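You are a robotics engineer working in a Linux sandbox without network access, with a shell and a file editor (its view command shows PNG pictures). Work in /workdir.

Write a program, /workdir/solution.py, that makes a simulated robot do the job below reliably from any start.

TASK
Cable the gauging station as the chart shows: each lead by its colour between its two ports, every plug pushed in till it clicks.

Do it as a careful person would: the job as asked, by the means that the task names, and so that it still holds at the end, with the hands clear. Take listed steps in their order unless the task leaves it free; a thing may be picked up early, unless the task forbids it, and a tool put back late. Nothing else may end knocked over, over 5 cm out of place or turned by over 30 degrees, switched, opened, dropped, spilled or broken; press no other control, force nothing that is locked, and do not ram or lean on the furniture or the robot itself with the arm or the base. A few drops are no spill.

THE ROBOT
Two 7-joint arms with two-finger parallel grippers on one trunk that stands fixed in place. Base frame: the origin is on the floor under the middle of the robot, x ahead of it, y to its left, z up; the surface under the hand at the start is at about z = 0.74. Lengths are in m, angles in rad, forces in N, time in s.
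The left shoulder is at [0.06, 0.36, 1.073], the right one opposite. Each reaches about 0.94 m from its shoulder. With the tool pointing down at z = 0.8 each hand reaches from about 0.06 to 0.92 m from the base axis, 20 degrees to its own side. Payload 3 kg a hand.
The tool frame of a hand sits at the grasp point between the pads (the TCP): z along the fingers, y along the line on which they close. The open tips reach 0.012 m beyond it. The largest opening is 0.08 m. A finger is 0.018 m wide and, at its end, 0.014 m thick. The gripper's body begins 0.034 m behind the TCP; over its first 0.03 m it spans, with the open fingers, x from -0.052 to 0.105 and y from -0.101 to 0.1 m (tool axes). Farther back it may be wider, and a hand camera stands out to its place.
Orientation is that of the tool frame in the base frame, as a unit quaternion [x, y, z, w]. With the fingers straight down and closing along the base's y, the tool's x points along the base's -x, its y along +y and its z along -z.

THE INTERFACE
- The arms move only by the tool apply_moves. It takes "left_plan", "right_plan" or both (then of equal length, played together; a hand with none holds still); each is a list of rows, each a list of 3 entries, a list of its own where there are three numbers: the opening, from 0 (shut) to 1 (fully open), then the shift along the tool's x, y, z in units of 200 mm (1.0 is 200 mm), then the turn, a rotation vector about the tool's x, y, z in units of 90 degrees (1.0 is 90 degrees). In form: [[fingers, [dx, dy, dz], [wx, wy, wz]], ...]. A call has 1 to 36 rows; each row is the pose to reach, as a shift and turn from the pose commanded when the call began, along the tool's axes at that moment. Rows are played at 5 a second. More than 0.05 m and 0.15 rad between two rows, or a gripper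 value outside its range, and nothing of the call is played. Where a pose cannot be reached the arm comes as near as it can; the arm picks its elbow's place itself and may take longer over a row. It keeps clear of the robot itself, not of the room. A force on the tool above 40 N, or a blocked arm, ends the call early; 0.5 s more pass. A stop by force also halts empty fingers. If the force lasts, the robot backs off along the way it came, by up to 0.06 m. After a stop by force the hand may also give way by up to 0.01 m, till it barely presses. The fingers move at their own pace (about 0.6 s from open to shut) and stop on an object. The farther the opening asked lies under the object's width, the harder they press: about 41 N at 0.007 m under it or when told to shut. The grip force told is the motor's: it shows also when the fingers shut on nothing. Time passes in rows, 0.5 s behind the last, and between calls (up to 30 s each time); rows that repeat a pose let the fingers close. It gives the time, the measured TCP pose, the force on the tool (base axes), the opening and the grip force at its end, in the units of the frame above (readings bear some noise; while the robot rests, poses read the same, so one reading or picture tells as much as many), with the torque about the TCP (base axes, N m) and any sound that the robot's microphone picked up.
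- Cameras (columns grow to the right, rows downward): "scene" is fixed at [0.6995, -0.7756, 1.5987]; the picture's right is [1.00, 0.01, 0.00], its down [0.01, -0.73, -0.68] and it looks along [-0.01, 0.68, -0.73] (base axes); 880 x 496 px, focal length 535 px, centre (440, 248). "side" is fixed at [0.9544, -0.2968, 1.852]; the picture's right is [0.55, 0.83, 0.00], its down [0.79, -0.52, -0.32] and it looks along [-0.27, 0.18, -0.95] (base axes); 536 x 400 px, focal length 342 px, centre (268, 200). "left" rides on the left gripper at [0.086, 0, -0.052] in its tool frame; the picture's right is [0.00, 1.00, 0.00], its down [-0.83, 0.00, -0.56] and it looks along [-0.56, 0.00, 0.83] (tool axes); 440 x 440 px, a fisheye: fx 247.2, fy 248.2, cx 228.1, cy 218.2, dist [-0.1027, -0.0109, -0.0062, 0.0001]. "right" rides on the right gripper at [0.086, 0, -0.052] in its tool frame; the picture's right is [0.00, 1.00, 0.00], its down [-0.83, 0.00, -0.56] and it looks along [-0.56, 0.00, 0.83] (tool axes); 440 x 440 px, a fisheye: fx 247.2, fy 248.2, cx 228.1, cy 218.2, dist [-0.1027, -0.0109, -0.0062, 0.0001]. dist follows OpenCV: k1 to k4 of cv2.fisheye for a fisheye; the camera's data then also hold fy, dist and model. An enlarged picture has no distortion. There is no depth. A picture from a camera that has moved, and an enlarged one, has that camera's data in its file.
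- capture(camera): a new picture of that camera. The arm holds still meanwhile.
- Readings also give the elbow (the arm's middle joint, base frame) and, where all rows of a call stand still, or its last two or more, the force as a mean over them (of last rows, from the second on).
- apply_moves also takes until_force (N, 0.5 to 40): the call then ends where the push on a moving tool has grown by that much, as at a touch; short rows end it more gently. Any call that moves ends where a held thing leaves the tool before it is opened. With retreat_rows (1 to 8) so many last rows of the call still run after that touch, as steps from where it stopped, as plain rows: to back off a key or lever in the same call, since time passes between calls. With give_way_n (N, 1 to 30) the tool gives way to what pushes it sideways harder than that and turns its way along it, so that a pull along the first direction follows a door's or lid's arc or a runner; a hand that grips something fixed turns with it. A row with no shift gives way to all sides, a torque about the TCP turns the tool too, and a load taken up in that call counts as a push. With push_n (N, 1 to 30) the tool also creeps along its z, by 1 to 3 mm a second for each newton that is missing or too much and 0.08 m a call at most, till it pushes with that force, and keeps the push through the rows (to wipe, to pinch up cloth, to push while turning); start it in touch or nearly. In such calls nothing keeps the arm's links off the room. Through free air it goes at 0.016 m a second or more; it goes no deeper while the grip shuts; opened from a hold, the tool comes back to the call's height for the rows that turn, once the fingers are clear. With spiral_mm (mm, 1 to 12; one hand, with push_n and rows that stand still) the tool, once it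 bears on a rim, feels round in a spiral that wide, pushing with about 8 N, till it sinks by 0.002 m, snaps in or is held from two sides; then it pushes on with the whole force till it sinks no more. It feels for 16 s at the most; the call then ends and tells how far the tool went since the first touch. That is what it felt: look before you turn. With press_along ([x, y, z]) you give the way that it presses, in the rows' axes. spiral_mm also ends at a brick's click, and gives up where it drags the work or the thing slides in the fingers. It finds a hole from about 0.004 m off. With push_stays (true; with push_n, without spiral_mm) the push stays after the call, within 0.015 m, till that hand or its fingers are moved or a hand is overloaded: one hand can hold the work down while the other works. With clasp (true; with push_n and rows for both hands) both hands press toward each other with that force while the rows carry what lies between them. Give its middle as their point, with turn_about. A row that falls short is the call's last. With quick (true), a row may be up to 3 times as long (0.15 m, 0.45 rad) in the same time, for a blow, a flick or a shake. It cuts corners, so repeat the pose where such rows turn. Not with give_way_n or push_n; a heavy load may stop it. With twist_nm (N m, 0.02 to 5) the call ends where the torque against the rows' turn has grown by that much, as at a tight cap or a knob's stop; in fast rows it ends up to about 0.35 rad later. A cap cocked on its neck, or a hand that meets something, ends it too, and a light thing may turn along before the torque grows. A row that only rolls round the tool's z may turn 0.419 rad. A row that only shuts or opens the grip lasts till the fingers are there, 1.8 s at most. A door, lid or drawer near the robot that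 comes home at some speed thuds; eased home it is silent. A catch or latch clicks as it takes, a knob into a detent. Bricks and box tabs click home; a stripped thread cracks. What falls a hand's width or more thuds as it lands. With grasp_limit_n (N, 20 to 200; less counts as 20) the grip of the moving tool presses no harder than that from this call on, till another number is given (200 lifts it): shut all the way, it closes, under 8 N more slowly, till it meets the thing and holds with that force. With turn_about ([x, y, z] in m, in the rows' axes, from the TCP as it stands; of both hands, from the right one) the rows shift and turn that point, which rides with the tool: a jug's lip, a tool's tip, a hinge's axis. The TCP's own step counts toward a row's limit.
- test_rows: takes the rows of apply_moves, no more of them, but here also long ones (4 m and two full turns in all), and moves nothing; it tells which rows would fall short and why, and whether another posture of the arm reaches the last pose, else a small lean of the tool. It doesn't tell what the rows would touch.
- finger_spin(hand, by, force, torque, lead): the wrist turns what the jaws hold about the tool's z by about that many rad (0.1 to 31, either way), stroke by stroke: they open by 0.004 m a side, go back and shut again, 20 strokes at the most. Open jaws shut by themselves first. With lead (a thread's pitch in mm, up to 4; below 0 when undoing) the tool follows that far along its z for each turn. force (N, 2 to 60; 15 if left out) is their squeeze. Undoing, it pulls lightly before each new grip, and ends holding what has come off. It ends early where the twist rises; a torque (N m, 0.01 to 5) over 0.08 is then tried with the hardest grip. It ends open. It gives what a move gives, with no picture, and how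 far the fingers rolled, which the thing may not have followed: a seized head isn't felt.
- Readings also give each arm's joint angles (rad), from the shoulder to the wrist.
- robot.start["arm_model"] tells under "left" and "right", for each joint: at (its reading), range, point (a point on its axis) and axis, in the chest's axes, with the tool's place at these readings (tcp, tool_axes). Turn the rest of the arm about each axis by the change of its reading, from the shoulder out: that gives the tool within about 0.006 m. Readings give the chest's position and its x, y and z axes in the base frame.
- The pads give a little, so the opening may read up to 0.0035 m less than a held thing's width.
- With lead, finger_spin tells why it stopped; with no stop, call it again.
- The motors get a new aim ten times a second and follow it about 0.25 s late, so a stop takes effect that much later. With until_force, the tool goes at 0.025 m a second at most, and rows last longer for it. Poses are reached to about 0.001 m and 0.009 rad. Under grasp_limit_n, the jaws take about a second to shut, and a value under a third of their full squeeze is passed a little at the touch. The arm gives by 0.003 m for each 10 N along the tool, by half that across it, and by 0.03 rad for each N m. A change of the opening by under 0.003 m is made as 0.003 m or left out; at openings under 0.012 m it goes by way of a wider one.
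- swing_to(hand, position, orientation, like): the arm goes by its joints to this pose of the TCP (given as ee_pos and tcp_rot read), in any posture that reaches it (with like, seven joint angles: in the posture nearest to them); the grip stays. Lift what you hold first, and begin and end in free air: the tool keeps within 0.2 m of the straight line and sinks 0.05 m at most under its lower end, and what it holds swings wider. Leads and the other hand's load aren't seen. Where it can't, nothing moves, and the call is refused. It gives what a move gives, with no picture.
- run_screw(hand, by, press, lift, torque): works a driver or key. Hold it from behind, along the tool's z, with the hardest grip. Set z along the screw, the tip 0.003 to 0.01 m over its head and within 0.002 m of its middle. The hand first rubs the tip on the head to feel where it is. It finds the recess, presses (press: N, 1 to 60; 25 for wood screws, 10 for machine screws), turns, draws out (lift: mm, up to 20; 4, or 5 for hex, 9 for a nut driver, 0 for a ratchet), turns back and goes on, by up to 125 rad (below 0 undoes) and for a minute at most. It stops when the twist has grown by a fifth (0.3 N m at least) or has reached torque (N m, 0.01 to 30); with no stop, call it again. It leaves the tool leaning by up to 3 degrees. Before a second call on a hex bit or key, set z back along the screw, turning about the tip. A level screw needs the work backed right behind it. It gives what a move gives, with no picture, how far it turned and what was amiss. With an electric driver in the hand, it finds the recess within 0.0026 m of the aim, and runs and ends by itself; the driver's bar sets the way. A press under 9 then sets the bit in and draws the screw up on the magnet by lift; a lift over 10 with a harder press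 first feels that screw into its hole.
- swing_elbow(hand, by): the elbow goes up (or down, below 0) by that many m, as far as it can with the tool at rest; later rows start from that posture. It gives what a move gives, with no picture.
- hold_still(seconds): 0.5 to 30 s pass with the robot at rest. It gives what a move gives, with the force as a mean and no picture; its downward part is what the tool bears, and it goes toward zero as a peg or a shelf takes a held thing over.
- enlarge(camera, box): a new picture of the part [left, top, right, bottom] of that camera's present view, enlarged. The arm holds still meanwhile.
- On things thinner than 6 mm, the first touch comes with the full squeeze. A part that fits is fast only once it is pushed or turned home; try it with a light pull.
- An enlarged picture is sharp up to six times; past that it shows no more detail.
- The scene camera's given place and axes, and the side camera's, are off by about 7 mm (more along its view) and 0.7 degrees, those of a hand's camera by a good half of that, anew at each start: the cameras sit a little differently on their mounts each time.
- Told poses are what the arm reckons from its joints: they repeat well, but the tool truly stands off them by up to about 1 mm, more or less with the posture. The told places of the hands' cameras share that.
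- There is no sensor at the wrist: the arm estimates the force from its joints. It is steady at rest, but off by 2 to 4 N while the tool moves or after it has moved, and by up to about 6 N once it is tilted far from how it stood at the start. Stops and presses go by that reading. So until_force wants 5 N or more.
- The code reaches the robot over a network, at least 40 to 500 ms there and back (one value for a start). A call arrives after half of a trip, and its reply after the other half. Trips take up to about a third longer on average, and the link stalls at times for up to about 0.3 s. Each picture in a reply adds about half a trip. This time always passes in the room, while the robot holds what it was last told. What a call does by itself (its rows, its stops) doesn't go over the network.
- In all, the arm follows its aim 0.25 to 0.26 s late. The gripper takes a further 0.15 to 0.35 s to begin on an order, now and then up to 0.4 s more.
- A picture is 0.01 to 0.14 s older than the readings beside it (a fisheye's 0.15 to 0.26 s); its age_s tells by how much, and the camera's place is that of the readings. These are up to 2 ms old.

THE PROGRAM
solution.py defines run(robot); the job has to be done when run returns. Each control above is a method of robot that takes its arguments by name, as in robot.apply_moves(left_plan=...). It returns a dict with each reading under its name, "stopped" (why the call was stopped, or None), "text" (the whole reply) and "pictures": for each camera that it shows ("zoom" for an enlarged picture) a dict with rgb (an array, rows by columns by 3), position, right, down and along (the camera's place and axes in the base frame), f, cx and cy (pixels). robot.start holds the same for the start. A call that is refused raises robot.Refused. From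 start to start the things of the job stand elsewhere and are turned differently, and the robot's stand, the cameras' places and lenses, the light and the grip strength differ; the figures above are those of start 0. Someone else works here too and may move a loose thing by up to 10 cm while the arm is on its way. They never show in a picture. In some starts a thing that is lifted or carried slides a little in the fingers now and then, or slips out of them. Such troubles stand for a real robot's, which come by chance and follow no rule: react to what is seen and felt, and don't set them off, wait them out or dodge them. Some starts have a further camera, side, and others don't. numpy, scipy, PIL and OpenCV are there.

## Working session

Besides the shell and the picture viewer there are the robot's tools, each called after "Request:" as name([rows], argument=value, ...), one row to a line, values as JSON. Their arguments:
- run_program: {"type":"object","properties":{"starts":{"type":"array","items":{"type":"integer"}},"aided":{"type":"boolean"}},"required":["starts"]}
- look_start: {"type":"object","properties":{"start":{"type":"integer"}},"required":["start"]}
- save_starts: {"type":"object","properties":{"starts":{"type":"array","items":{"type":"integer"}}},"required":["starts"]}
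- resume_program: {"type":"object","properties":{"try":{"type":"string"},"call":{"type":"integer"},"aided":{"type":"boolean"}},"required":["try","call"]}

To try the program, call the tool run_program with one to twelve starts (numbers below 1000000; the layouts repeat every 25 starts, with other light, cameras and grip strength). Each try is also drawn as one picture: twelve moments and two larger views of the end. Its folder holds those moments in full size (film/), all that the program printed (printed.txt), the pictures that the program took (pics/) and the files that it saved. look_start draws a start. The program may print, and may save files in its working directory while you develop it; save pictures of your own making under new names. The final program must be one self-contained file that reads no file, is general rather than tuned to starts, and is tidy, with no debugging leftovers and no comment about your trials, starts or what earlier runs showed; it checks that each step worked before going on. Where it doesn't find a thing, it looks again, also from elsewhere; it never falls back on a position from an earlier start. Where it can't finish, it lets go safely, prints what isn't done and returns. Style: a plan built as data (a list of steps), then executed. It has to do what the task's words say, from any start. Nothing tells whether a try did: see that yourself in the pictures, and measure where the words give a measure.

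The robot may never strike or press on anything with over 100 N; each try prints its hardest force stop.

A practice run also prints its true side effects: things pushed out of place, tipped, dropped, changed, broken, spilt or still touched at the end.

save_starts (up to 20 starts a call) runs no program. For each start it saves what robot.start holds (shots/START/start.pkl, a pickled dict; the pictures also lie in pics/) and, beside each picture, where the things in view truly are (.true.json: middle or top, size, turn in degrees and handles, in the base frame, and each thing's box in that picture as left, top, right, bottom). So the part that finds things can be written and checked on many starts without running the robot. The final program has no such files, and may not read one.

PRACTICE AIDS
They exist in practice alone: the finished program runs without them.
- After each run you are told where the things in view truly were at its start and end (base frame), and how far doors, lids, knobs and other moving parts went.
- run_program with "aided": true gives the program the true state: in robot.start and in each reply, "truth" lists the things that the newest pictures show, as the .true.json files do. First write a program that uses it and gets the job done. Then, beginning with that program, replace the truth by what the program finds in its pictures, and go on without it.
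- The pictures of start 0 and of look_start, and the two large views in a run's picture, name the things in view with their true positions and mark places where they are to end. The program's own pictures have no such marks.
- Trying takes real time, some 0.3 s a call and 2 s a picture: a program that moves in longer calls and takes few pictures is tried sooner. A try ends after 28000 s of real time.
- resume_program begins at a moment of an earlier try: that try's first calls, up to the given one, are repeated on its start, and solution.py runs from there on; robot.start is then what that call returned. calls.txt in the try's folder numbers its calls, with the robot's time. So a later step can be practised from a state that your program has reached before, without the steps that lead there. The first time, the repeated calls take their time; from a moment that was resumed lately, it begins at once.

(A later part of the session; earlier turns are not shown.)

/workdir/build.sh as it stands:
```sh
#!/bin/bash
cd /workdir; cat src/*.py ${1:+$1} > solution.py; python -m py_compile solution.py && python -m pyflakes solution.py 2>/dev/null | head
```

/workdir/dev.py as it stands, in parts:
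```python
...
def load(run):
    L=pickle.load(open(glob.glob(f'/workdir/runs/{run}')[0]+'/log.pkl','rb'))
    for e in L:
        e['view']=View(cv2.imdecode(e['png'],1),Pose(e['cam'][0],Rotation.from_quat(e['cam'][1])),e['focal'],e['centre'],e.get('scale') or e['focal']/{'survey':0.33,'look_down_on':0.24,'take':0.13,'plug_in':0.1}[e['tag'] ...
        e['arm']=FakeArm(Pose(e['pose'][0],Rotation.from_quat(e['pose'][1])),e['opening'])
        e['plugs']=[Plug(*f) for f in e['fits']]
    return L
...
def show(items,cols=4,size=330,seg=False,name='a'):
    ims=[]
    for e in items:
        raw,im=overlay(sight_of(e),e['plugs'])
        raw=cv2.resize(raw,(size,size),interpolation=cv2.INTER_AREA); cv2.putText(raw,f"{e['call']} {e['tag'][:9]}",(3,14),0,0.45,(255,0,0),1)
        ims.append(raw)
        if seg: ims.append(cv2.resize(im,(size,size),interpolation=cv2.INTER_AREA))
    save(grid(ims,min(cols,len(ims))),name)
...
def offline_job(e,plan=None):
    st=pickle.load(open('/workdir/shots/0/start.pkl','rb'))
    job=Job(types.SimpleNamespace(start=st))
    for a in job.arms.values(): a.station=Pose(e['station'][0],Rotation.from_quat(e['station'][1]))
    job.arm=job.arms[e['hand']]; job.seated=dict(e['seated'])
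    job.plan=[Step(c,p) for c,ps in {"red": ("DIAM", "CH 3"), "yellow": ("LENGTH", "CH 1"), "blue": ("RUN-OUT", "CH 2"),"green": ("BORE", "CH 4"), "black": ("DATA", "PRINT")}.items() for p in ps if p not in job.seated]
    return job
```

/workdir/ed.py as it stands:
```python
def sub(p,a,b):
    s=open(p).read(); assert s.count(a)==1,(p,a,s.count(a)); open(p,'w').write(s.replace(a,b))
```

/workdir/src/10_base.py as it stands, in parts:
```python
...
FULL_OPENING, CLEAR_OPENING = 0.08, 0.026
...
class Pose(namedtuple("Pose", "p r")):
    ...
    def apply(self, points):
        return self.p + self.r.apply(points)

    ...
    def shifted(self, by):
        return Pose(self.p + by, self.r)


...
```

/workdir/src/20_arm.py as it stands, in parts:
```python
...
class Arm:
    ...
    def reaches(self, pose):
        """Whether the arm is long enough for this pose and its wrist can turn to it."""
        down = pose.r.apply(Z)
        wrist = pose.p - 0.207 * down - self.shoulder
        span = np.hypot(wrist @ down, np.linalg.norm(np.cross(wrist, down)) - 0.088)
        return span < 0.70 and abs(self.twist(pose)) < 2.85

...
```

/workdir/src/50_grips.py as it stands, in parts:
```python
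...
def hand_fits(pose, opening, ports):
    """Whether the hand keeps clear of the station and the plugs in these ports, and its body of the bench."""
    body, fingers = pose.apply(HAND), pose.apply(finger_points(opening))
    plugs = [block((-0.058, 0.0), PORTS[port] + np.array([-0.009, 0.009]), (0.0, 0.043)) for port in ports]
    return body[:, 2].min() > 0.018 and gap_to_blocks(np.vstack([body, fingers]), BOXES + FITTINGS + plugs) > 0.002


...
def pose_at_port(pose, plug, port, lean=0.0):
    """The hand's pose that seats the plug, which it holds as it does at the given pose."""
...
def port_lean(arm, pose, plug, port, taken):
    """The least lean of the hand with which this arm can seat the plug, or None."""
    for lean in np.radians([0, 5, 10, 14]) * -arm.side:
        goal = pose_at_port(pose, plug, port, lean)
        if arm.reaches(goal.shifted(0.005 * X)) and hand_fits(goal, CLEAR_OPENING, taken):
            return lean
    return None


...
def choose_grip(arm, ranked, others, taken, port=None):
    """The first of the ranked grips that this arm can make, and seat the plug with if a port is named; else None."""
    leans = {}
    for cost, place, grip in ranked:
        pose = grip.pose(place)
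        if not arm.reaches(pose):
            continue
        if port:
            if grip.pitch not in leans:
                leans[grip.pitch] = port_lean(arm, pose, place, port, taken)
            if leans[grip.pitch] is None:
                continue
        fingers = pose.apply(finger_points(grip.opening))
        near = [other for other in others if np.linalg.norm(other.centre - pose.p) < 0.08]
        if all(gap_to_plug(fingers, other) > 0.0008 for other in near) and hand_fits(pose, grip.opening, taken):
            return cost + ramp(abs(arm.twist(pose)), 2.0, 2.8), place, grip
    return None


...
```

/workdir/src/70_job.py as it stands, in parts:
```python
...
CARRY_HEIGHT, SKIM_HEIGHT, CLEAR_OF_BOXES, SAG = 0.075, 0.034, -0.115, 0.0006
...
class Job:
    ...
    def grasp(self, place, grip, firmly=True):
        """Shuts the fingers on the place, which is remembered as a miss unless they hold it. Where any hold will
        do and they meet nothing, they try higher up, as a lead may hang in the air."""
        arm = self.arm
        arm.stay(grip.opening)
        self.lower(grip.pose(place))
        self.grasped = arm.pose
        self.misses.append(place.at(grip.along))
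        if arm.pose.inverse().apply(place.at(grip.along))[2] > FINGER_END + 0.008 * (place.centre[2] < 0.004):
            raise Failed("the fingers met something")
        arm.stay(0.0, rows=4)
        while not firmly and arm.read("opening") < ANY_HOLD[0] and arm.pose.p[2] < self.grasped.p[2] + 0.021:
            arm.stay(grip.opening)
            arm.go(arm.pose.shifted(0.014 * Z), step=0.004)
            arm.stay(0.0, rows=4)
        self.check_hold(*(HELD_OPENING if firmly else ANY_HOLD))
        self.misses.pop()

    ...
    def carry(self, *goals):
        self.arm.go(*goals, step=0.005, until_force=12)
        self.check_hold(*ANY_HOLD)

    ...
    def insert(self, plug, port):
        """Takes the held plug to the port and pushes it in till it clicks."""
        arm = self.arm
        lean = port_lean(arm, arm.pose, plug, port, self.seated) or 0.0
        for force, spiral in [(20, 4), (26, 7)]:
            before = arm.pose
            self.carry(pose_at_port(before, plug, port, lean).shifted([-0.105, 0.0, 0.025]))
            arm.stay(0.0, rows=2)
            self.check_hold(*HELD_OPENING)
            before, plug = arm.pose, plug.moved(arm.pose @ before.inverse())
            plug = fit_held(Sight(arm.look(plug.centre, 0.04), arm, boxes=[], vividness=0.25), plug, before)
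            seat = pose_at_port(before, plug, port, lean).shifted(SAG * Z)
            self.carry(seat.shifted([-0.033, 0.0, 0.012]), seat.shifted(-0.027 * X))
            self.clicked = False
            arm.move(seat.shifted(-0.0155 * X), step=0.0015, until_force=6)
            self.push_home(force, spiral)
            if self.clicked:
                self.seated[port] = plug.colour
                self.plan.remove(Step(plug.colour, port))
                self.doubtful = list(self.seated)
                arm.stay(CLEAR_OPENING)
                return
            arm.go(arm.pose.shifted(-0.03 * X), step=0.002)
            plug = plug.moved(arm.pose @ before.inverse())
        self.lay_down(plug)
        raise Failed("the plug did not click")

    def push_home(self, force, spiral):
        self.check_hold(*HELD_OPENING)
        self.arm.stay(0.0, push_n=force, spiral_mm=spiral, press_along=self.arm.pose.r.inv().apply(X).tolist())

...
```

View /workdir/runs/029_start89/film.png

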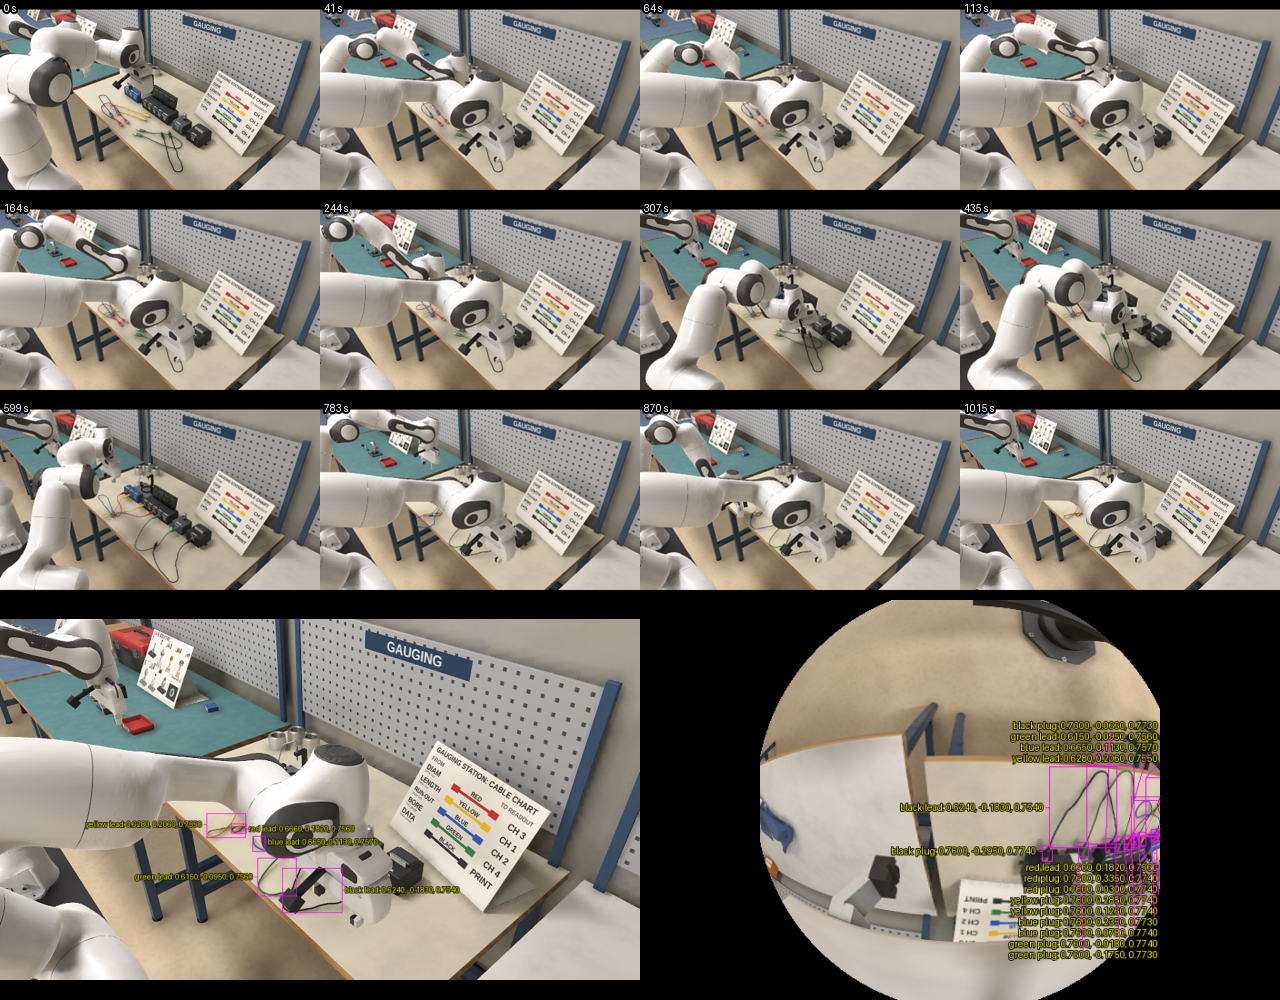

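```bash
cd /workdir && f(){ awk -v a=$2 -v b=$3 '$1>=a && $1<=b' runs/$1/trace.txt | grep -v "NOTE\|fit1" | cut -c1-175; echo; }; f 029_start88 160 250; f 029_start87 185 206; f 029_start78 180 209; f 029_start89 150 180
```

```text
160 PICK plug_in CH 4 right green[-145.6 -178.6 7.2] y101 t0.0 c0.0 loose 5/5 views 2 t 330
165   fit2 green[-145.4 -178.5 7.7] y100 t-1.4 agree [0.89 0.71] 
165   grip s-5 lean-0 pitch0 op26 gap1.5 depth6.1 
169   off [0.0 -0.2 -0.3] op 13.7
173   held d [-0.8 -0.1 0.6] tip [-0.8 -0.1 1.0] t0.9 agree [0.99 0.95] 
176    !  right hand out of reach, approached as far as the arm can: row 3 (row 3: the arm is stretched; short by 0.0 m and 0.0 rad) went: [0.0047, 0.0, 0.0001] F [ 4.  4. -2.
180   held d [0.2 0.1 -0.2] tip [0.2 -0.1 -0.1] t0.2 agree [0.99 0.87] 
183    !  right hand out of reach, approached as far as the arm can: row 3 (row 3: the arm is stretched; short by 0.0 m and 0.0 rad) went: [0.005, -0.0002, 0.0] F [-7.  4. -3.
184   spot [-124.6 -49.4 14.0]
191   FAILED in insert the plug did not click op 79.8 [-145.4 -183.3 34.7]
198 PICK plug_in CH 4 right green[-112.9 -40.8 7.2] y58 t0.0 c0.0 loose 5/5 views 2 t 440
203   fit2 green[-112.1 -41.1 7.4] y58 t-2.2 agree [0.94 0.8 ] 
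203   grip s-5 lean-0 pitch0 op26 gap1.5 depth5.8 
207   off [1.0 0.2 1.0] op 13.7
211   held d [-0.3 -0.8 0.6] tip [-0.4 -0.7 1.4] t1.8 agree [0.99 0.92] 
214    !  right hand out of reach, approached as far as the arm can: row 3 (row 3: the arm is stretched; short by 0.0 m and 0.0 rad) went: [0.0021, -0.0004, 0.0002] F [-0.  4.
218   held d [-0.1 -0.0 0.3] tip [-0.1 -0.2 0.4] t0.3 agree [0.99 0.93] 
221    !  right hand out of reach, approached as far as the arm can: row 3 (row 3: the arm is stretched; short by 0.0 m and 0.0 rad) went: [0.0017, -0.0004, 0.0001] F [ 1.  3.
222   spot [-123.7 32.1 15.1]
229   FAILED in insert the plug did not click op 79.5 [-114.2 -44.9 34.3]
236 PICK plug_in CH 4 right green[-113.4 21.2 7.2] y60 t0.0 c0.0 loose 5/5 views 2 t 539
241   fit2 green[-113.5 20.7 8.2] y60 t-1.6 agree [0.93 0.77] 
241   grip s-5 lean-0 pitch0 op26 gap1.5 depth6.6 
245   off [0.0 -0.0 -0.1] op 13.7
249   held d [-0.5 0.0 -0.3] tip [-0.5 0.0 0.1] t1.0 agree [0.99 0.94] 

189   fit2 yellow[-138.2 57.0 7.0] y-104 t0.2 agree [0.98 0.76] 
189   grip s-5 lean0 pitch0 op26 gap1.5 depth5.5 
193   off [-0.5 0.1 0.5] op 13.8
197   held d [-0.9 0.2 -2.2] tip [-2.2 0.1 6.5] t16.6 agree [0.98 0.99] 
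199    !  left hand out of reach, approached as far as the arm can: row 1 (row 1: the arm is stretched; short by 0.004 m and 0.0 rad) F [-0. -1.  1.]
200    !  left hand out of reach, approached as far as the arm can: row 1, 2, 3 (row 1: the arm is stretched; short by 0.0 m and 0.0 rad) F [-0. -1.  1.]
204   held d [1.2 0.2 -0.9] tip [1.1 0.3 0.6] t2.5 agree [0.99 0.99] 
205    !  left hand out of reach, approached as far as the arm can: row 15 (row 15: the arm is stretched; short by 0.004 m and 0.0 rad) F [-0.  0.  1.]
205   FAILED in carry the left hand was held up op 13.5 [-58.5 95.3 57.8]

181   fit2 blue[-207.6 127.7 7.3] y-120 t-1.0 agree [0.82 0.78] 
181   grip s1 lean0 pitch0 op26 gap1.5 depth5.6 
185   off [-0.4 0.1 -0.0] op 14.0
189   held d [-0.0 0.4 2.0] tip [-0.0 0.3 1.1] t-1.7 agree [0.94 0.95] 
192    !  went: [0.0043, 0.0, 0.0027] F [-8.  1. -5.]
196   held d [0.6 0.0 -1.2] tip [0.6 0.1 -2.6] t-2.7 agree [0.99 0.  ] 
199    ! row 3: sank went: [0.005, 0.0002, 0.0013] F [-4.  2.  1.]
200   spot [-119.7 63.8 14.3]
208   FAILED in insert the plug did not click op 79.8 [-209.2 126.7 34.5]

152   fit2 black[-83.5 -178.3 7.8] y63 t-0.1 agree [0.98 0.8 ] 
152   grip s-14 lean-10 pitch0 op20 gap0.0 depth3.7 
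156   off [0.1 0.3 0.7] op 14.0
156   draw_out 0.04
161   held d [-0.8 -0.7 1.1] tip [-0.8 -0.6 2.5] t2.7 agree [0.96 0.  ] 
164    ! row 3: sank went: [0.0065, -0.0001, 0.001] F [-3. -2.  0.]
168   held d [-0.6 -0.1 1.1] tip [-0.6 -0.3 1.9] t1.4 agree [0.97 0.  ] 
171    ! row 3: sank went: [0.0063, -0.0003, 0.0031] F [-4.  1.  1.]
172   spot [-191.6 -244.4 16.8]
179   FAILED in insert the plug did not click op 80.0 [-100.2 -189.5 33.5]
```

```bash
cd /workdir && cat > a.py <<'E'
from dev import *
it=[]
for r,cs in [('029_start89',(152,161,168)),('029_start78',(181,189,196)),('029_start87',(197,)),('029_start88',(180,))]:
    L=load(r); it+=[e for e in L if e['call'] in cs]
show(it,cols=4,size=380)
L=load('029_start88'); e=[e for e in L if e['call']==180][0]
for r,c,port in [('029_start88',180,'CH 4'),('029_start88',249,'CH 4'),('029_start87',204,'CH 1'),('029_start87',197,'CH 1'),('028_start93',233,'CH 1')]:
    L=load(r); e=[e for e in L if e['call']==c][0]
    job=offline_job(e); arm=job.arm
    for port in ['CH 1','CH 2','CH 3','CH 4']:
      pose=pose_at_port(e['arm'].pose,e['plugs'][0],port,0)
      if abs(pose.p[1]-e['arm'].pose.p[1])<0.04:
        down = pose.r.apply(Z); wrist = pose.p - 0.207 * down - arm.shoulder
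        print(r,c,port,e['hand'],np.hypot(wrist @ down, np.linalg.norm(np.cross(wrist, down)) - 0.088),np.round(np.degrees(e['arm'].pose.r.as_euler('ZXY'))), e['station'][0])
E
python a.py; grep -h "chest pos" runs/029_start88/*.txt | head -2; python - <<'E'
import pickle,glob
for f in sorted(glob.glob('/workdir/shots/*/start.pkl'))[:25]:
    s=pickle.load(open(f,'rb')); print(f.split('/')[-2],s['chest position'],end='; ')
E
```

```text
029_start88 180 CH 4 right 0.7210864815338 [  -0.   -0. -179.] [0.781  0.0798 0.7406]
029_start88 249 CH 4 right 0.7191649147878361 [  0.  14. 180.] [0.781  0.0798 0.7406]
029_start87 204 CH 1 left 0.7554845032039675 [   0.    0. -163.] [ 0.7804 -0.0676  0.7394]
029_start87 197 CH 1 left 0.7463356431974932 [  0.   0. 180.] [ 0.7804 -0.0676  0.7394]
028_start93 233 CH 1 right 0.7573830317025946 [   1.   10. -167.] [ 0.7799 -0.0703  0.7402]
0 [-0.0001, -0.0001, 1.0729]; 1 [-0.0001, -0.0001, 1.0731]; 10 [-0.0001, 0.0001, 1.073]; 11 [-0.0001, -0.0, 1.073]; 12 [0.0, -0.0001, 1.0729]; 13 [-0.0, -0.0, 1.073]; 14 [-0.0, 0.0001, 1.0729]; 15 [-0.0002, 0.0, 1.0729]; 16 [0.0001, -0.0001, 1.073]; 17 [-0.0, 0.0001, 1.0729]; 18 [-0.0002, 0.0001, 1.0731]; 19 [0.0, -0.0001, 1.0729]; 2 [-0.0, 0.0, 1.0729]; 20 [-0.0001, 0.0001, 1.073]; 21 [0.0001, -0.0, 1.0729]; 22 [-0.0001, 0.0, 1.0729]; 23 [-0.0, 0.0001, 1.073]; 24 [-0.0001, -0.0001, 1.0728]; 3 [-0.0, -0.0, 1.073]; 4 [0.0, -0.0002, 1.0729]; 5 [-0.0002, -0.0001, 1.0728]; 6 [0.0, 0.0, 1.0731]; 7 [-0.0, -0.0, 1.073]; 8 [-0.0, 0.0001, 1.073]; 9 [0.0001, -0.0001, 1.0731]; 
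```

View /workdir/v/a.png

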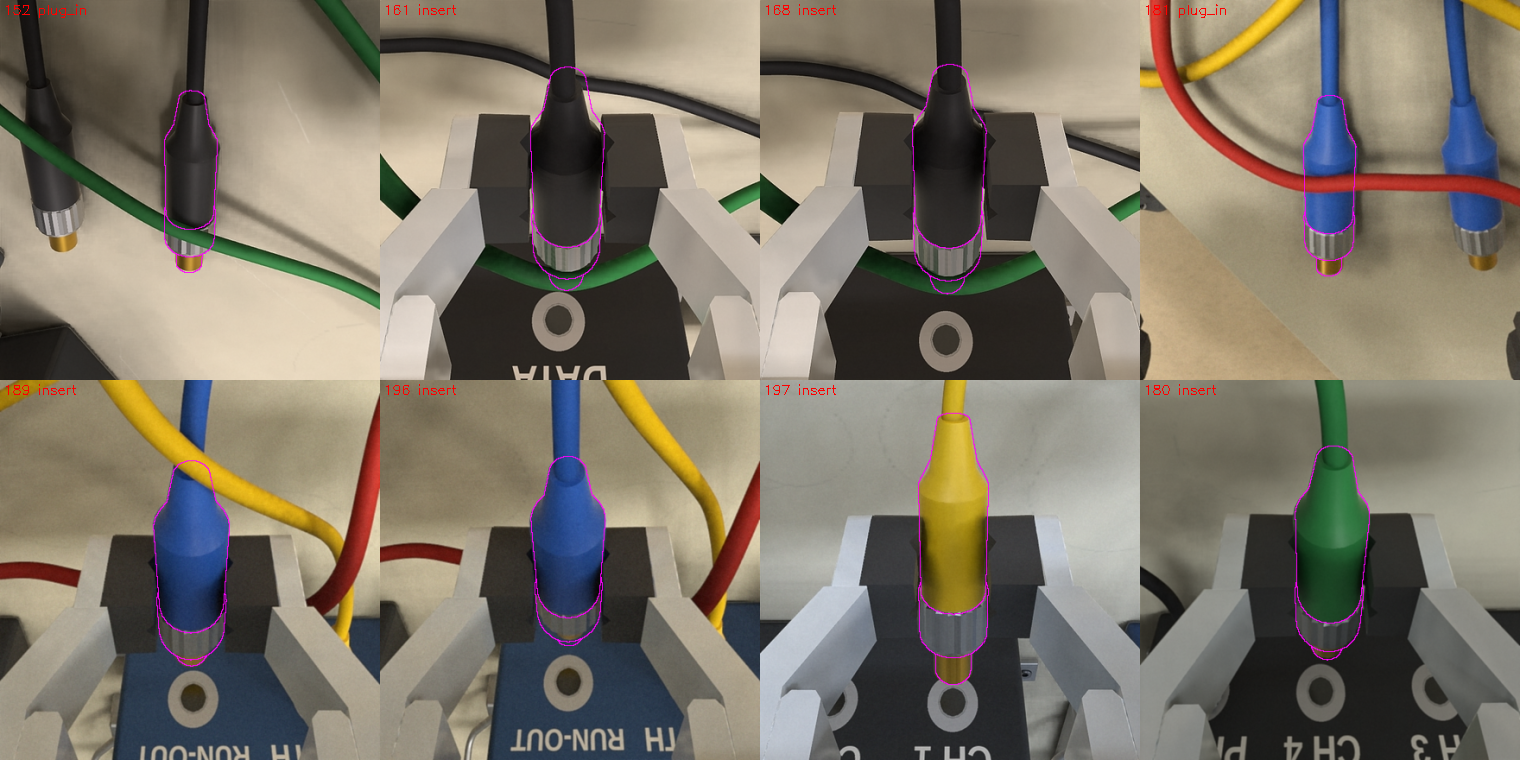

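```bash
cd /workdir && cat > a.py <<'E'
from ed import sub
G='src/50_grips.py'; J='src/70_job.py'
sub(G,'''    """The least lean of the hand with which this arm can seat the plug, or None."""
    for lean in np.radians([0, 5, 10, 14]) * -arm.side:
        goal = pose_at_port(pose, plug, port, lean)
        if arm.reaches(goal.shifted(0.005 * X)) and hand_fits(goal, CLEAR_OPENING, taken):
            return lean
    return None
''','''    """The least lean of the hand with which this arm can seat the plug, else the most that there is room for;
    and whether that lean is enough."""
    most = 0.0
    for lean in np.radians([0, 5, 10, 14]) * -arm.side:
        goal = pose_at_port(pose, plug, port, lean)
        if hand_fits(goal, CLEAR_OPENING, taken):
            most = lean
            if arm.reaches(goal.shifted(0.005 * X)):
                return lean, True
    return most, False
''')
sub(G,'    leans = {}\n','    can_seat = {}\n')
sub(G,'''            if grip.pitch not in leans:
                leans[grip.pitch] = port_lean(arm, pose, place, port, taken)
            if leans[grip.pitch] is None:
''','''            if grip.pitch not in can_seat:
                can_seat[grip.pitch] = port_lean(arm, pose, place, port, taken)[1]
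            if not can_seat[grip.pitch]:
''')
sub(J,'''        arm = self.arm
        lean = port_lean(arm, arm.pose, plug, port, self.seated) or 0.0
        for force, spiral in [(20, 4), (26, 7)]:
            before = arm.pose
            self.carry(pose_at_port(before, plug, port, lean).shifted([-0.105, 0.0, 0.025]))
''','''        arm = self.arm
        for force, spiral in [(20, 4), (26, 7)]:
            before = arm.pose
            self.carry(self.seating_pose(plug, port).shifted([-0.105, 0.0, 0.025]))
''')
sub(J,'seat = pose_at_port(before, plug, port, lean).shifted(SAG * Z)','seat = self.seating_pose(plug, port).shifted(SAG * Z)')
sub(J,'''    def push_home(self, force, spiral):''','''    def seating_pose(self, plug, port):
        pose = self.arm.pose
        return pose_at_port(pose, plug, port, port_lean(self.arm, pose, plug, port, self.seated)[0])

    def push_home(self, force, spiral):''')
E
python a.py; ./build.sh dev_log.py; sed -n '/def insert/,/def push_home/p' src/70_job.py
```

```text
    def insert(self, plug, port):
        """Takes the held plug to the port and pushes it in till it clicks."""
        arm = self.arm
        for force, spiral in [(20, 4), (26, 7)]:
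            before = arm.pose
            self.carry(self.seating_pose(plug, port).shifted([-0.105, 0.0, 0.025]))
            arm.stay(0.0, rows=2)
            self.check_hold(*HELD_OPENING)
            before, plug = arm.pose, plug.moved(arm.pose @ before.inverse())
            plug = fit_held(Sight(arm.look(plug.centre, 0.04), arm, boxes=[], vividness=0.25), plug, before)
            seat = self.seating_pose(plug, port).shifted(SAG * Z)
            self.carry(seat.shifted([-0.033, 0.0, 0.012]), seat.shifted(-0.027 * X))
            self.clicked = False
            arm.move(seat.shifted(-0.0155 * X), step=0.0015, until_force=6)
            self.push_home(force, spiral)
            if self.clicked:
                self.seated[port] = plug.colour
                self.plan.remove(Step(plug.colour, port))
                self.doubtful = list(self.seated)
                arm.stay(CLEAR_OPENING)
                return
            arm.go(arm.pose.shifted(-0.03 * X), step=0.002)
            plug = plug.moved(arm.pose @ before.inverse())
        self.lay_down(plug)
        raise Failed("the plug did not click")

    def seating_pose(self, plug, port):
        pose = self.arm.pose
        return pose_at_port(pose, plug, port, port_lean(self.arm, pose, plug, port, self.seated)[0])

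    def push_home(self, force, spiral):
```

Request:
run_program(starts=[96,97,99,113,118,143,112,107,120,123,114,111])

```text
start 96: the program ran to its end; ended at 743 s after 330 calls; force stops 0; side effects: none; picture: runs/030_start96/film.png
truly, at the start (base frame, m): red lead middle [0.666, 0.169, 0.743]; red plug middle [0.679, 0.056, 0.747], turned -29.0 degrees; red plug middle [0.716, 0.036, 0.747], turned -30.0 degrees; yellow lead middle [0.721, 0.301, 0.743]; yellow plug middle [0.662, 0.164, 0.747], turned -17.0 degrees; yellow plug middle [0.702, 0.15, 0.747], turned -122.0 degrees; blue lead middle [0.575, 0.315, 0.743]; blue plug middle [0.546, 0.167, 0.747], turned -6.0 degrees; blue plug middle [0.588, 0.164, 0.747], turned -6.0 degrees; green lead middle [0.585, -0.262, 0.744]; green plug middle [0.566, -0.11, 0.747], turned -8.0 degrees; green plug middle [0.608, -0.114, 0.747], turned -9.0 degrees; black lead middle [0.633, -0.228, 0.744]; black plug middle [0.67, -0.088, 0.747], turned -24.0 degrees; black plug middle [0.709, -0.091, 0.747], turned -28.0 degrees
truly, at the end (base frame, m): red lead middle [0.664, 0.177, 0.759]; red plug middle [0.76, 0.03, 0.774], turned 133.0 degrees; red plug middle [0.76, 0.335, 0.774], turned -90.0 degrees; yellow lead middle [0.618, 0.204, 0.755]; yellow plug middle [0.76, 0.126, 0.774], turned -59.0 degrees; yellow plug middle [0.76, 0.285, 0.774], turned -89.0 degrees; blue lead middle [0.631, 0.179, 0.756]; blue plug middle [0.76, 0.235, 0.774], turned -56.0 degrees; blue plug middle [0.76, 0.078, 0.774], turned 67.0 degrees; green lead middle [0.633, -0.132, 0.756]; green plug middle [0.76, -0.175, 0.774], turned 95.0 degrees; green plug middle [0.76, -0.018, 0.774],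 turned 40.0 degrees; black lead middle [0.627, -0.165, 0.759]; black plug middle [0.76, -0.066, 0.774], turned 113.0 degrees; black plug middle [0.76, -0.295, 0.774], turned -91.0 degrees
seated 10 calls 330 real 376

start 97: the program ran to its end; ended at 956 s after 359 calls; force stops 0; side effects: none; picture: runs/030_start97/film.png
truly, at the start (base frame, m): red lead middle [0.588, 0.317, 0.744]; red plug middle [0.554, 0.171, 0.747], turned -9.0 degrees; red plug middle [0.596, 0.167, 0.747], turned -9.0 degrees; yellow lead middle [0.713, 0.4, 0.743]; yellow plug middle [0.675, 0.255, 0.747], turned -13.0 degrees; yellow plug middle [0.721, 0.247, 0.747], turned -2.0 degrees; blue lead middle [0.642, 0.508, 0.743]; blue plug middle [0.617, 0.353, 0.747], turned -11.0 degrees; blue plug middle [0.663, 0.365, 0.747], turned -6.0 degrees; green lead middle [0.739, -0.027, 0.744]; green plug middle [0.7, 0.107, 0.747], turned 24.0 degrees; green plug middle [0.738, 0.126, 0.747], turned 23.0 degrees; black lead middle [0.713, -0.159, 0.743]; black plug middle [0.675, -0.012, 0.747], turned 4.0 degrees; black plug middle [0.717, -0.008, 0.747], turned 3.0 degrees
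truly, at the end (base frame, m): red lead middle [0.663, 0.281, 0.76]; red plug middle [0.76, 0.435, 0.774], turned 5.0 degrees; red plug middle [0.76, 0.13, 0.774], turned -35.0 degrees; yellow lead middle [0.618, 0.321, 0.754]; yellow plug middle [0.76, 0.226, 0.774], turned 69.0 degrees; yellow plug middle [0.76, 0.385, 0.773], turned -68.0 degrees; blue lead middle [0.616, 0.264, 0.754]; blue plug middle [0.76, 0.178, 0.774], turned 115.0 degrees; blue plug middle [0.76, 0.335, 0.774], turned 75.0 degrees; green lead middle [0.62, 0.027, 0.755]; green plug middle [0.76, 0.082, 0.774], turned 71.0 degrees; green plug middle [0.76, -0.075, 0.774], turned 73.0 degrees; black lead middle [0.639, -0.081, 0.757]; black plug middle [0.76, -0.195, 0.774], turned 120.0 degrees; black plug middle [0.76, 0.034, 0.775], turned 11.0 degrees
seated 10 calls 359 real 455

start 99: the program ran to its end; ended at 619 s after 279 calls; force stops 0; side effects: none; picture: runs/030_start99/film.png
truly, at the start (base frame, m): red lead middle [0.646, 0.283, 0.743]; red plug middle [0.598, 0.138, 0.747], turned -10.0 degrees; red plug middle [0.64, 0.133, 0.747], turned -10.0 degrees; yellow lead middle [0.728, 0.34, 0.743]; yellow plug middle [0.688, 0.197, 0.747], turned -15.0 degrees; yellow plug middle [0.729, 0.188, 0.747], turned -15.0 degrees; blue lead middle [0.55, 0.415, 0.743]; blue plug middle [0.565, 0.265, 0.747], turned 11.0 degrees; blue plug middle [0.606, 0.275, 0.747], turned 11.0 degrees; green lead middle [0.643, -0.107, 0.743]; green plug middle [0.633, 0.044, 0.747], turned -3.0 degrees; green plug middle [0.675, 0.041, 0.747], turned -5.0 degrees; black lead middle [0.707, -0.196, 0.743]; black plug middle [0.663, -0.05, 0.748], turned -174.0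 degrees; black plug middle [0.705, -0.046, 0.747], turned 5.0 degrees
truly, at the end (base frame, m): red lead middle [0.698, 0.259, 0.761]; red plug middle [0.76, 0.385, 0.774], turned 97.0 degrees; red plug middle [0.76, 0.08, 0.774], turned 90.0 degrees; yellow lead middle [0.617, 0.269, 0.753]; yellow plug middle [0.76, 0.176, 0.774], turned -87.0 degrees; yellow plug middle [0.76, 0.335, 0.774], turned -86.0 degrees; blue lead middle [0.672, 0.266, 0.757]; blue plug middle [0.76, 0.285, 0.774], turned 1.0 degrees; blue plug middle [0.76, 0.128, 0.774], turned -7.0 degrees; green lead middle [0.617, -0.051, 0.755]; green plug middle [0.76, 0.032, 0.774], turned -88.0 degrees; green plug middle [0.76, -0.125, 0.774], turned 102.0 degrees; black lead middle [0.625, -0.128, 0.759]; black plug middle [0.76, -0.016, 0.775], turned -77.0 degrees; black plug middle [0.76, -0.245, 0.774], turned -79.0 degrees
seated 10 calls 279 real 325

start 113: the program ran to its end; ended at 782 s after 356 calls; force stops 0; side effects: none; picture: runs/030_start113/film.png
truly, at the start (base frame, m): red lead middle [0.616, 0.267, 0.744]; red plug middle [0.553, 0.129, 0.747], turned -22.0 degrees; red plug middle [0.595, 0.118, 0.747], turned -20.0 degrees; yellow lead middle [0.72, 0.282, 0.743]; yellow plug middle [0.668, 0.142, 0.747], turned -20.0 degrees; yellow plug middle [0.708, 0.13, 0.747], turned -20.0 degrees; blue lead middle [0.601, 0.357, 0.743]; blue plug middle [0.564, 0.212, 0.747], turned -11.0 degrees; blue plug middle [0.606, 0.206, 0.747], turned -13.0 degrees; green lead middle [0.629, -0.252, 0.743]; green plug middle [0.59, -0.106, 0.747], turned 4.0 degrees; green plug middle [0.632, -0.101, 0.747], turned -117.0 degrees; black lead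 middle [0.671, -0.133, 0.743]; black plug middle [0.591, -0.007, 0.747], turned -4.0 degrees; black plug middle [0.633, -0.009, 0.747], turned -4.0 degrees
truly, at the end (base frame, m): red lead middle [0.653, 0.234, 0.767]; red plug middle [0.76, 0.385, 0.774], turned 76.0 degrees; red plug middle [0.76, 0.08, 0.774], turned 79.0 degrees; yellow lead middle [0.624, 0.241, 0.754]; yellow plug middle [0.76, 0.176, 0.774], turned 70.0 degrees; yellow plug middle [0.76, 0.335, 0.774], turned -89.0 degrees; blue lead middle [0.627, 0.201, 0.754]; blue plug middle [0.76, 0.285, 0.774], turned 57.0 degrees; blue plug middle [0.76, 0.128, 0.774], turned 78.0 degrees; green lead middle [0.626, -0.046, 0.756]; green plug middle [0.76, -0.125, 0.774], turned 42.0 degrees; green plug middle [0.76, 0.032, 0.774], turned -89.0 degrees; black lead middle [0.728, -0.187, 0.755]; black plug middle [0.76, -0.245, 0.774], turned 86.0 degrees; black plug middle [0.76, -0.016, 0.774], turned 65.0 degrees
seated 10 calls 356 real 402

start 118: the program ran to its end; ended at 972 s after 377 calls; force stops 0; side effects: none; picture: runs/030_start118/film.png
truly, at the start (base frame, m): red lead middle [0.673, 0.118, 0.745]; red plug middle [0.598, -0.012, 0.747], turned -21.0 degrees; red plug middle [0.628, -0.026, 0.748], turned 65.0 degrees; yellow lead middle [0.65, 0.121, 0.745]; yellow plug middle [0.695, -0.029, 0.747], turned 23.0 degrees; yellow plug middle [0.733, 0.001, 0.747], turned 15.0 degrees; blue lead middle [0.572, 0.245, 0.743]; blue plug middle [0.559, 0.092, 0.747], turned -3.0 degrees; blue plug middle [0.586, 0.099, 0.748], turned 82.0 degrees; green lead middle [0.527, -0.265, 0.741]; green plug middle [0.557, -0.117, 0.747], turned 0.0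 degrees; green plug middle [0.597, -0.131, 0.747], turned -66.0 degrees; black lead middle [0.746, -0.362, 0.743]; black plug middle [0.71, -0.215, 0.747], turned 3.0 degrees; black plug middle [0.752, -0.211, 0.747], turned 3.0 degrees
truly, at the end (base frame, m): red lead middle [0.689, 0.08, 0.776]; red plug middle [0.76, -0.069, 0.774], turned 88.0 degrees; red plug middle [0.759, 0.233, 0.774], turned 106.0 degrees; yellow lead middle [0.645, 0.098, 0.77]; yellow plug middle [0.76, 0.026, 0.774], turned -88.0 degrees; yellow plug middle [0.76, 0.185, 0.774], turned -89.0 degrees; blue lead middle [0.65, 0.06, 0.773]; blue plug middle [0.76, 0.135, 0.775], turned -155.0 degrees; blue plug middle [0.76, -0.022, 0.774], turned -89.0 degrees; green lead middle [0.626, -0.197, 0.754]; green plug middle [0.76, -0.275, 0.774], turned 95.0 degrees; green plug middle [0.76, -0.118, 0.774], turned 156.0 degrees; black lead middle [0.637, -0.28, 0.758]; black plug middle [0.76, -0.395, 0.774], turned -89.0 degrees; black plug middle [0.76, -0.166, 0.774], turned 128.0 degrees
seated 10 calls 377 real 496

start 143: the program ran to its end; ended at 924 s after 387 calls; force stops 0; side effects: none; picture: runs/030_start143/film.png
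truly, at the start (base frame, m): red lead middle [0.673, 0.117, 0.745]; red plug middle [0.598, -0.012, 0.747], turned -21.0 degrees; red plug middle [0.628, -0.026, 0.748], turned 65.0 degrees; yellow lead middle [0.65, 0.121, 0.745]; yellow plug middle [0.694, -0.029, 0.747], turned 23.0 degrees; yellow plug middle [0.733, 0.001, 0.747], turned 15.0 degrees; blue lead middle [0.572, 0.245, 0.743]; blue plug middle [0.559, 0.092, 0.747], turned -3.0 degrees; blue plug middle [0.586, 0.099, 0.748], turned 82.0 degrees; green lead middle [0.527, -0.265, 0.741]; green plug middle [0.557, -0.117, 0.747], turned 0.0 degrees; green plug middle [0.597, -0.131, 0.747], turned -67.0 degrees; black lead middle [0.745, -0.362, 0.743]; black plug middle [0.71, -0.215, 0.747], turned 3.0 degrees; black plug middle [0.752, -0.211, 0.747], turned 3.0 degrees
truly, at the end (base frame, m): red lead middle [0.687, 0.095, 0.775]; red plug middle [0.76, -0.07, 0.774], turned 89.0 degrees; red plug middle [0.759, 0.233, 0.774], turned -73.0 degrees; yellow lead middle [0.647, 0.125, 0.756]; yellow plug middle [0.76, 0.026, 0.774], turned -88.0 degrees; yellow plug middle [0.759, 0.183, 0.774], turned -83.0 degrees; blue lead middle [0.636, 0.071, 0.754]; blue plug middle [0.76, 0.135, 0.774], turned 83.0 degrees; blue plug middle [0.76, -0.021, 0.774], turned -97.0 degrees; green lead middle [0.626, -0.197, 0.754]; green plug middle [0.76, -0.275, 0.774], turned 107.0 degrees; green plug middle [0.76, -0.118, 0.774], turned -25.0 degrees; black lead middle [0.637, -0.28, 0.758]; black plug middle [0.76, -0.395, 0.774], turned -90.0 degrees; black plug middle [0.76, -0.166, 0.773], turned 172.0 degrees
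seated 10 calls 387 real 518

start 112: the program ran to its end; ended at 708 s after 338 calls; force stops 0; side effects: none; picture: runs/030_start112/film.png
truly, at the start (base frame, m): red lead middle [0.658, 0.22, 0.743]; red plug middle [0.637, 0.07, 0.747], turned -2.0 degrees; red plug middle [0.679, 0.07, 0.747], turned -2.0 degrees; yellow lead middle [0.734, 0.1, 0.743]; yellow plug middle [0.668, -0.031, 0.747], turned -30.0 degrees; yellow plug middle [0.705, -0.05, 0.747], turned -30.0 degrees; blue lead middle [0.535, 0.141, 0.742]; blue plug middle [0.559, -0.008, 0.747], turned 16.0 degrees; blue plug middle [0.599, 0.004, 0.747], turned 15.0 degrees; green lead middle [0.568, -0.382, 0.743]; green plug middle [0.565, -0.231, 0.747], turned -9.0 degrees; green plug middle [0.606, -0.236, 0.747], turned -9.0 degrees; black lead middle [0.646, -0.345, 0.743]; black plug middle [0.66, -0.194, 0.747], turned -16.0 degrees; black plug middle [0.701, -0.204, 0.747], turned -16.0 degrees
truly, at the end (base frame, m): red lead middle [0.656, 0.083, 0.759]; red plug middle [0.76, 0.235, 0.774], turned 56.0 degrees; red plug middle [0.76, -0.07, 0.774], turned -90.0 degrees; yellow lead middle [0.63, 0.111, 0.754]; yellow plug middle [0.76, 0.185, 0.774], turned 91.0 degrees; yellow plug middle [0.76, 0.026, 0.774], turned -90.0 degrees; blue lead middle [0.64, 0.076, 0.755]; blue plug middle [0.76, 0.135, 0.774], turned 20.0 degrees; blue plug middle [0.76, -0.02, 0.774], turned -95.0 degrees; green lead middle [0.665, -0.265, 0.768]; green plug middle [0.76, -0.275, 0.774], turned -18.0 degrees; green plug middle [0.76, -0.118, 0.774], turned -89.0 degrees; black lead middle [0.626, -0.277, 0.754]; black plug middle [0.76, -0.166, 0.774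], turned 73.0 degrees; black plug middle [0.76, -0.394, 0.774], turned -91.0 degrees
seated 10 calls 338 real 387

start 107: the program ran to its end; ended at 919 s after 366 calls; force stops 0; side effects: none; picture: runs/030_start107/film.png
truly, at the start (base frame, m): red lead middle [0.616, 0.204, 0.744]; red plug middle [0.676, 0.074, 0.747], turned 36.0 degrees; red plug middle [0.714, 0.082, 0.747], turned 30.0 degrees; yellow lead middle [0.752, 0.312, 0.743]; yellow plug middle [0.705, 0.173, 0.747], turned -22.0 degrees; yellow plug middle [0.745, 0.159, 0.747], turned -22.0 degrees; blue lead middle [0.558, 0.214, 0.744]; blue plug middle [0.547, 0.065, 0.747], turned 4.0 degrees; blue plug middle [0.59, 0.065, 0.747], turned 2.0 degrees; green lead middle [0.58, -0.306, 0.743]; green plug middle [0.591, -0.155, 0.748], turned 73.0 degrees; green plug middle [0.632, -0.164, 0.747], turned -15.0 degrees; black lead middle [0.557, -0.208, 0.743]; black plug middle [0.606, -0.065, 0.747], turned -30.0 degrees; black plug middle [0.643, -0.085, 0.747], turned -30.0 degrees
truly, at the end (base frame, m): red lead middle [0.635, 0.182, 0.756]; red plug middle [0.76, 0.03, 0.774], turned 86.0 degrees; red plug middle [0.76, 0.335, 0.774], turned -81.0 degrees; yellow lead middle [0.644, 0.208, 0.751]; yellow plug middle [0.76, 0.285, 0.774], turned -87.0 degrees; yellow plug middle [0.759, 0.127, 0.774], turned -114.0 degrees; blue lead middle [0.635, 0.15, 0.754]; blue plug middle [0.76, 0.235, 0.774], turned -10.0 degrees; blue plug middle [0.76, 0.078, 0.774], turned 92.0 degrees; green lead middle [0.627, -0.115, 0.758]; green plug middle [0.76, -0.175, 0.774], turned -73.0 degrees; green plug middle [0.76, -0.018, 0.774], turned -33.0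 degrees; black lead middle [0.646, -0.168, 0.759]; black plug middle [0.76, -0.295, 0.774], turned -121.0 degrees; black plug middle [0.76, -0.066, 0.774], turned -109.0 degrees
seated 10 calls 366 real 426

start 120: the program ran to its end; ended at 672 s after 313 calls; force stops 0; side effects: none; picture: runs/030_start120/film.png
truly, at the start (base frame, m): red lead middle [0.611, 0.208, 0.748]; red plug middle [0.619, 0.063, 0.747], turned 6.0 degrees; red plug middle [0.661, 0.067, 0.747], turned 3.0 degrees; yellow lead middle [0.744, 0.313, 0.743]; yellow plug middle [0.702, 0.167, 0.747], turned -11.0 degrees; yellow plug middle [0.743, 0.161, 0.747], turned -11.0 degrees; blue lead middle [0.613, 0.316, 0.743]; blue plug middle [0.561, 0.174, 0.747], turned -16.0 degrees; blue plug middle [0.602, 0.165, 0.747], turned -14.0 degrees; green lead middle [0.69, -0.177, 0.743]; green plug middle [0.658, -0.031, 0.747], turned 0.0 degrees; green plug middle [0.698, -0.024, 0.747], turned -2.0 degrees; black lead middle [0.717, -0.268, 0.744]; black plug middle [0.683, -0.126, 0.747], turned 5.0 degrees; black plug middle [0.728, -0.112, 0.747], turned -3.0 degrees
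truly, at the end (base frame, m): red lead middle [0.633, 0.182, 0.756]; red plug middle [0.76, 0.03, 0.774], turned -92.0 degrees; red plug middle [0.76, 0.335, 0.773], turned 9.0 degrees; yellow lead middle [0.616, 0.212, 0.755]; yellow plug middle [0.76, 0.126, 0.774], turned -83.0 degrees; yellow plug middle [0.76, 0.285, 0.774], turned -81.0 degrees; blue lead middle [0.626, 0.156, 0.757]; blue plug middle [0.76, 0.235, 0.774], turned -66.0 degrees; blue plug middle [0.76, 0.078, 0.774], turned 72.0 degrees; green lead middle [0.645, -0.124, 0.756]; green plug middle [0.76, -0.175, 0.774], turned -29.0 degrees; green plug middle [0.76, -0.018, 0.774], turned -92.0 degrees; black lead middle [0.644, -0.18, 0.753]; black plug middle [0.76, -0.295, 0.774], turned 42.0 degrees; black plug middle [0.76, -0.066, 0.775], turned 62.0 degrees
seated 10 calls 313 real 381

start 123: the program ran to its end; ended at 919 s after 384 calls; force stops 0; side effects: none; picture: runs/030_start123/film.png
truly, at the start (base frame, m): red lead middle [0.722, 0.177, 0.745]; red plug middle [0.664, 0.043, 0.747], turned -25.0 degrees; red plug middle [0.703, 0.028, 0.747], turned -25.0 degrees; yellow lead middle [0.694, 0.298, 0.743]; yellow plug middle [0.692, 0.147, 0.747], turned 0.0 degrees; yellow plug middle [0.733, 0.152, 0.747], turned 5.0 degrees; blue lead middle [0.549, 0.347, 0.743]; blue plug middle [0.567, 0.197, 0.747], turned 12.0 degrees; blue plug middle [0.608, 0.208, 0.747], turned 12.0 degrees; green lead middle [0.58, -0.171, 0.744]; green plug middle [0.568, -0.021, 0.747], turned -3.0 degrees; green plug middle [0.603, -0.022, 0.747], turned -10.0 degrees; black lead middle [0.616, -0.204, 0.744]; black plug middle [0.655, -0.061, 0.747],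 turned -20.0 degrees; black plug middle [0.693, -0.07, 0.747], turned -27.0 degrees
truly, at the end (base frame, m): red lead middle [0.69, 0.187, 0.756]; red plug middle [0.76, 0.03, 0.774], turned 79.0 degrees; red plug middle [0.76, 0.335, 0.774], turned -89.0 degrees; yellow lead middle [0.72, 0.211, 0.756]; yellow plug middle [0.76, 0.126, 0.774], turned 94.0 degrees; yellow plug middle [0.76, 0.285, 0.774], turned -102.0 degrees; blue lead middle [0.663, 0.156, 0.761]; blue plug middle [0.76, 0.235, 0.774], turned -43.0 degrees; blue plug middle [0.76, 0.079, 0.774], turned -84.0 degrees; green lead middle [0.63, -0.103, 0.755]; green plug middle [0.76, -0.175, 0.774], turned 116.0 degrees; green plug middle [0.76, -0.018, 0.773], turned -124.0 degrees; black lead middle [0.623, -0.176, 0.755]; black plug middle [0.76, -0.066, 0.774], turned -72.0 degrees; black plug middle [0.76, -0.295, 0.774], turned 50.0 degrees
seated 10 calls 384 real 437

start 114: the program ran to its end; ended at 875 s after 399 calls; force stops 0; side effects: none; picture: runs/030_start114/film.png
truly, at the start (base frame, m): red lead middle [0.6, 0.236, 0.746]; red plug middle [0.573, 0.091, 0.747], turned -7.0 degrees; red plug middle [0.615, 0.087, 0.747], turned -9.0 degrees; yellow lead middle [0.669, 0.192, 0.743]; yellow plug middle [0.701, 0.045, 0.747], turned 18.0 degrees; yellow plug middle [0.741, 0.059, 0.747], turned 16.0 degrees; blue lead middle [0.628, 0.348, 0.744]; blue plug middle [0.578, 0.204, 0.747], turned -14.0 degrees; blue plug middle [0.62, 0.198, 0.747], turned 58.0 degrees; green lead middle [0.678, -0.178, 0.748]; green plug middle [0.595, -0.054, 0.747], turned 21.0 degrees; green plug middle [0.633, -0.035, 0.747], turned 24.0 degrees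; black lead middle [0.644, -0.29, 0.743]; black plug middle [0.696, -0.148, 0.747], turned -32.0 degrees; black plug middle [0.733, -0.168, 0.747], turned -37.0 degrees
truly, at the end (base frame, m): red lead middle [0.634, 0.18, 0.755]; red plug middle [0.76, 0.03, 0.774], turned 2.0 degrees; red plug middle [0.76, 0.335, 0.774], turned -87.0 degrees; yellow lead middle [0.673, 0.242, 0.776]; yellow plug middle [0.76, 0.285, 0.774], turned -98.0 degrees; yellow plug middle [0.76, 0.127, 0.774], turned -89.0 degrees; blue lead middle [0.616, 0.164, 0.753]; blue plug middle [0.76, 0.078, 0.774], turned -142.0 degrees; blue plug middle [0.76, 0.235, 0.774], turned -25.0 degrees; green lead middle [0.631, -0.1, 0.757]; green plug middle [0.76, -0.175, 0.774], turned 90.0 degrees; green plug middle [0.76, -0.018, 0.774], turned -89.0 degrees; black lead middle [0.623, -0.18, 0.755]; black plug middle [0.76, -0.066, 0.774], turned 42.0 degrees; black plug middle [0.76, -0.295, 0.774], turned 29.0 degrees
seated 10 calls 399 real 482

start 111: the program ran to its end; ended at 916 s after 397 calls; force stops 0; side effects: none; picture: runs/030_start111/film.png
truly, at the start (base frame, m): red lead middle [0.699, 0.256, 0.746]; red plug middle [0.645, 0.12, 0.747], turned -17.0 degrees; red plug middle [0.686, 0.109, 0.747], turned -19.0 degrees; yellow lead middle [0.659, 0.351, 0.743]; yellow plug middle [0.66, 0.2, 0.747], turned 2.0 degrees; yellow plug middle [0.701, 0.205, 0.747], turned 5.0 degrees; blue lead middle [0.634, 0.427, 0.745]; blue plug middle [0.578, 0.287, 0.747], turned -17.0 degrees; blue plug middle [0.617, 0.277, 0.747], turned 59.0 degrees; green lead middle [0.555, -0.13, 0.743]; green plug middle [0.555, 0.021, 0.747], turned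 -11.0 degrees; green plug middle [0.596, 0.015, 0.747], turned -11.0 degrees; black lead middle [0.693, -0.141, 0.743]; black plug middle [0.686, 0.01, 0.747], turned -8.0 degrees; black plug middle [0.727, 0.006, 0.747], turned -8.0 degrees
truly, at the end (base frame, m): red lead middle [0.71, 0.258, 0.768]; red plug middle [0.76, 0.08, 0.773], turned -51.0 degrees; red plug middle [0.76, 0.385, 0.774], turned -91.0 degrees; yellow lead middle [0.627, 0.233, 0.754]; yellow plug middle [0.76, 0.176, 0.773], turned 16.0 degrees; yellow plug middle [0.76, 0.334, 0.774], turned -29.0 degrees; blue lead middle [0.626, 0.221, 0.754]; blue plug middle [0.76, 0.285, 0.774], turned -31.0 degrees; blue plug middle [0.76, 0.128, 0.774], turned 96.0 degrees; green lead middle [0.626, -0.046, 0.756]; green plug middle [0.76, -0.125, 0.774], turned 83.0 degrees; green plug middle [0.76, 0.032, 0.775], turned -84.0 degrees; black lead middle [0.622, -0.131, 0.757]; black plug middle [0.76, -0.016, 0.774], turned -81.0 degrees; black plug middle [0.76, -0.245, 0.774], turned -89.0 degrees
seated 10 calls 397 real 448
```

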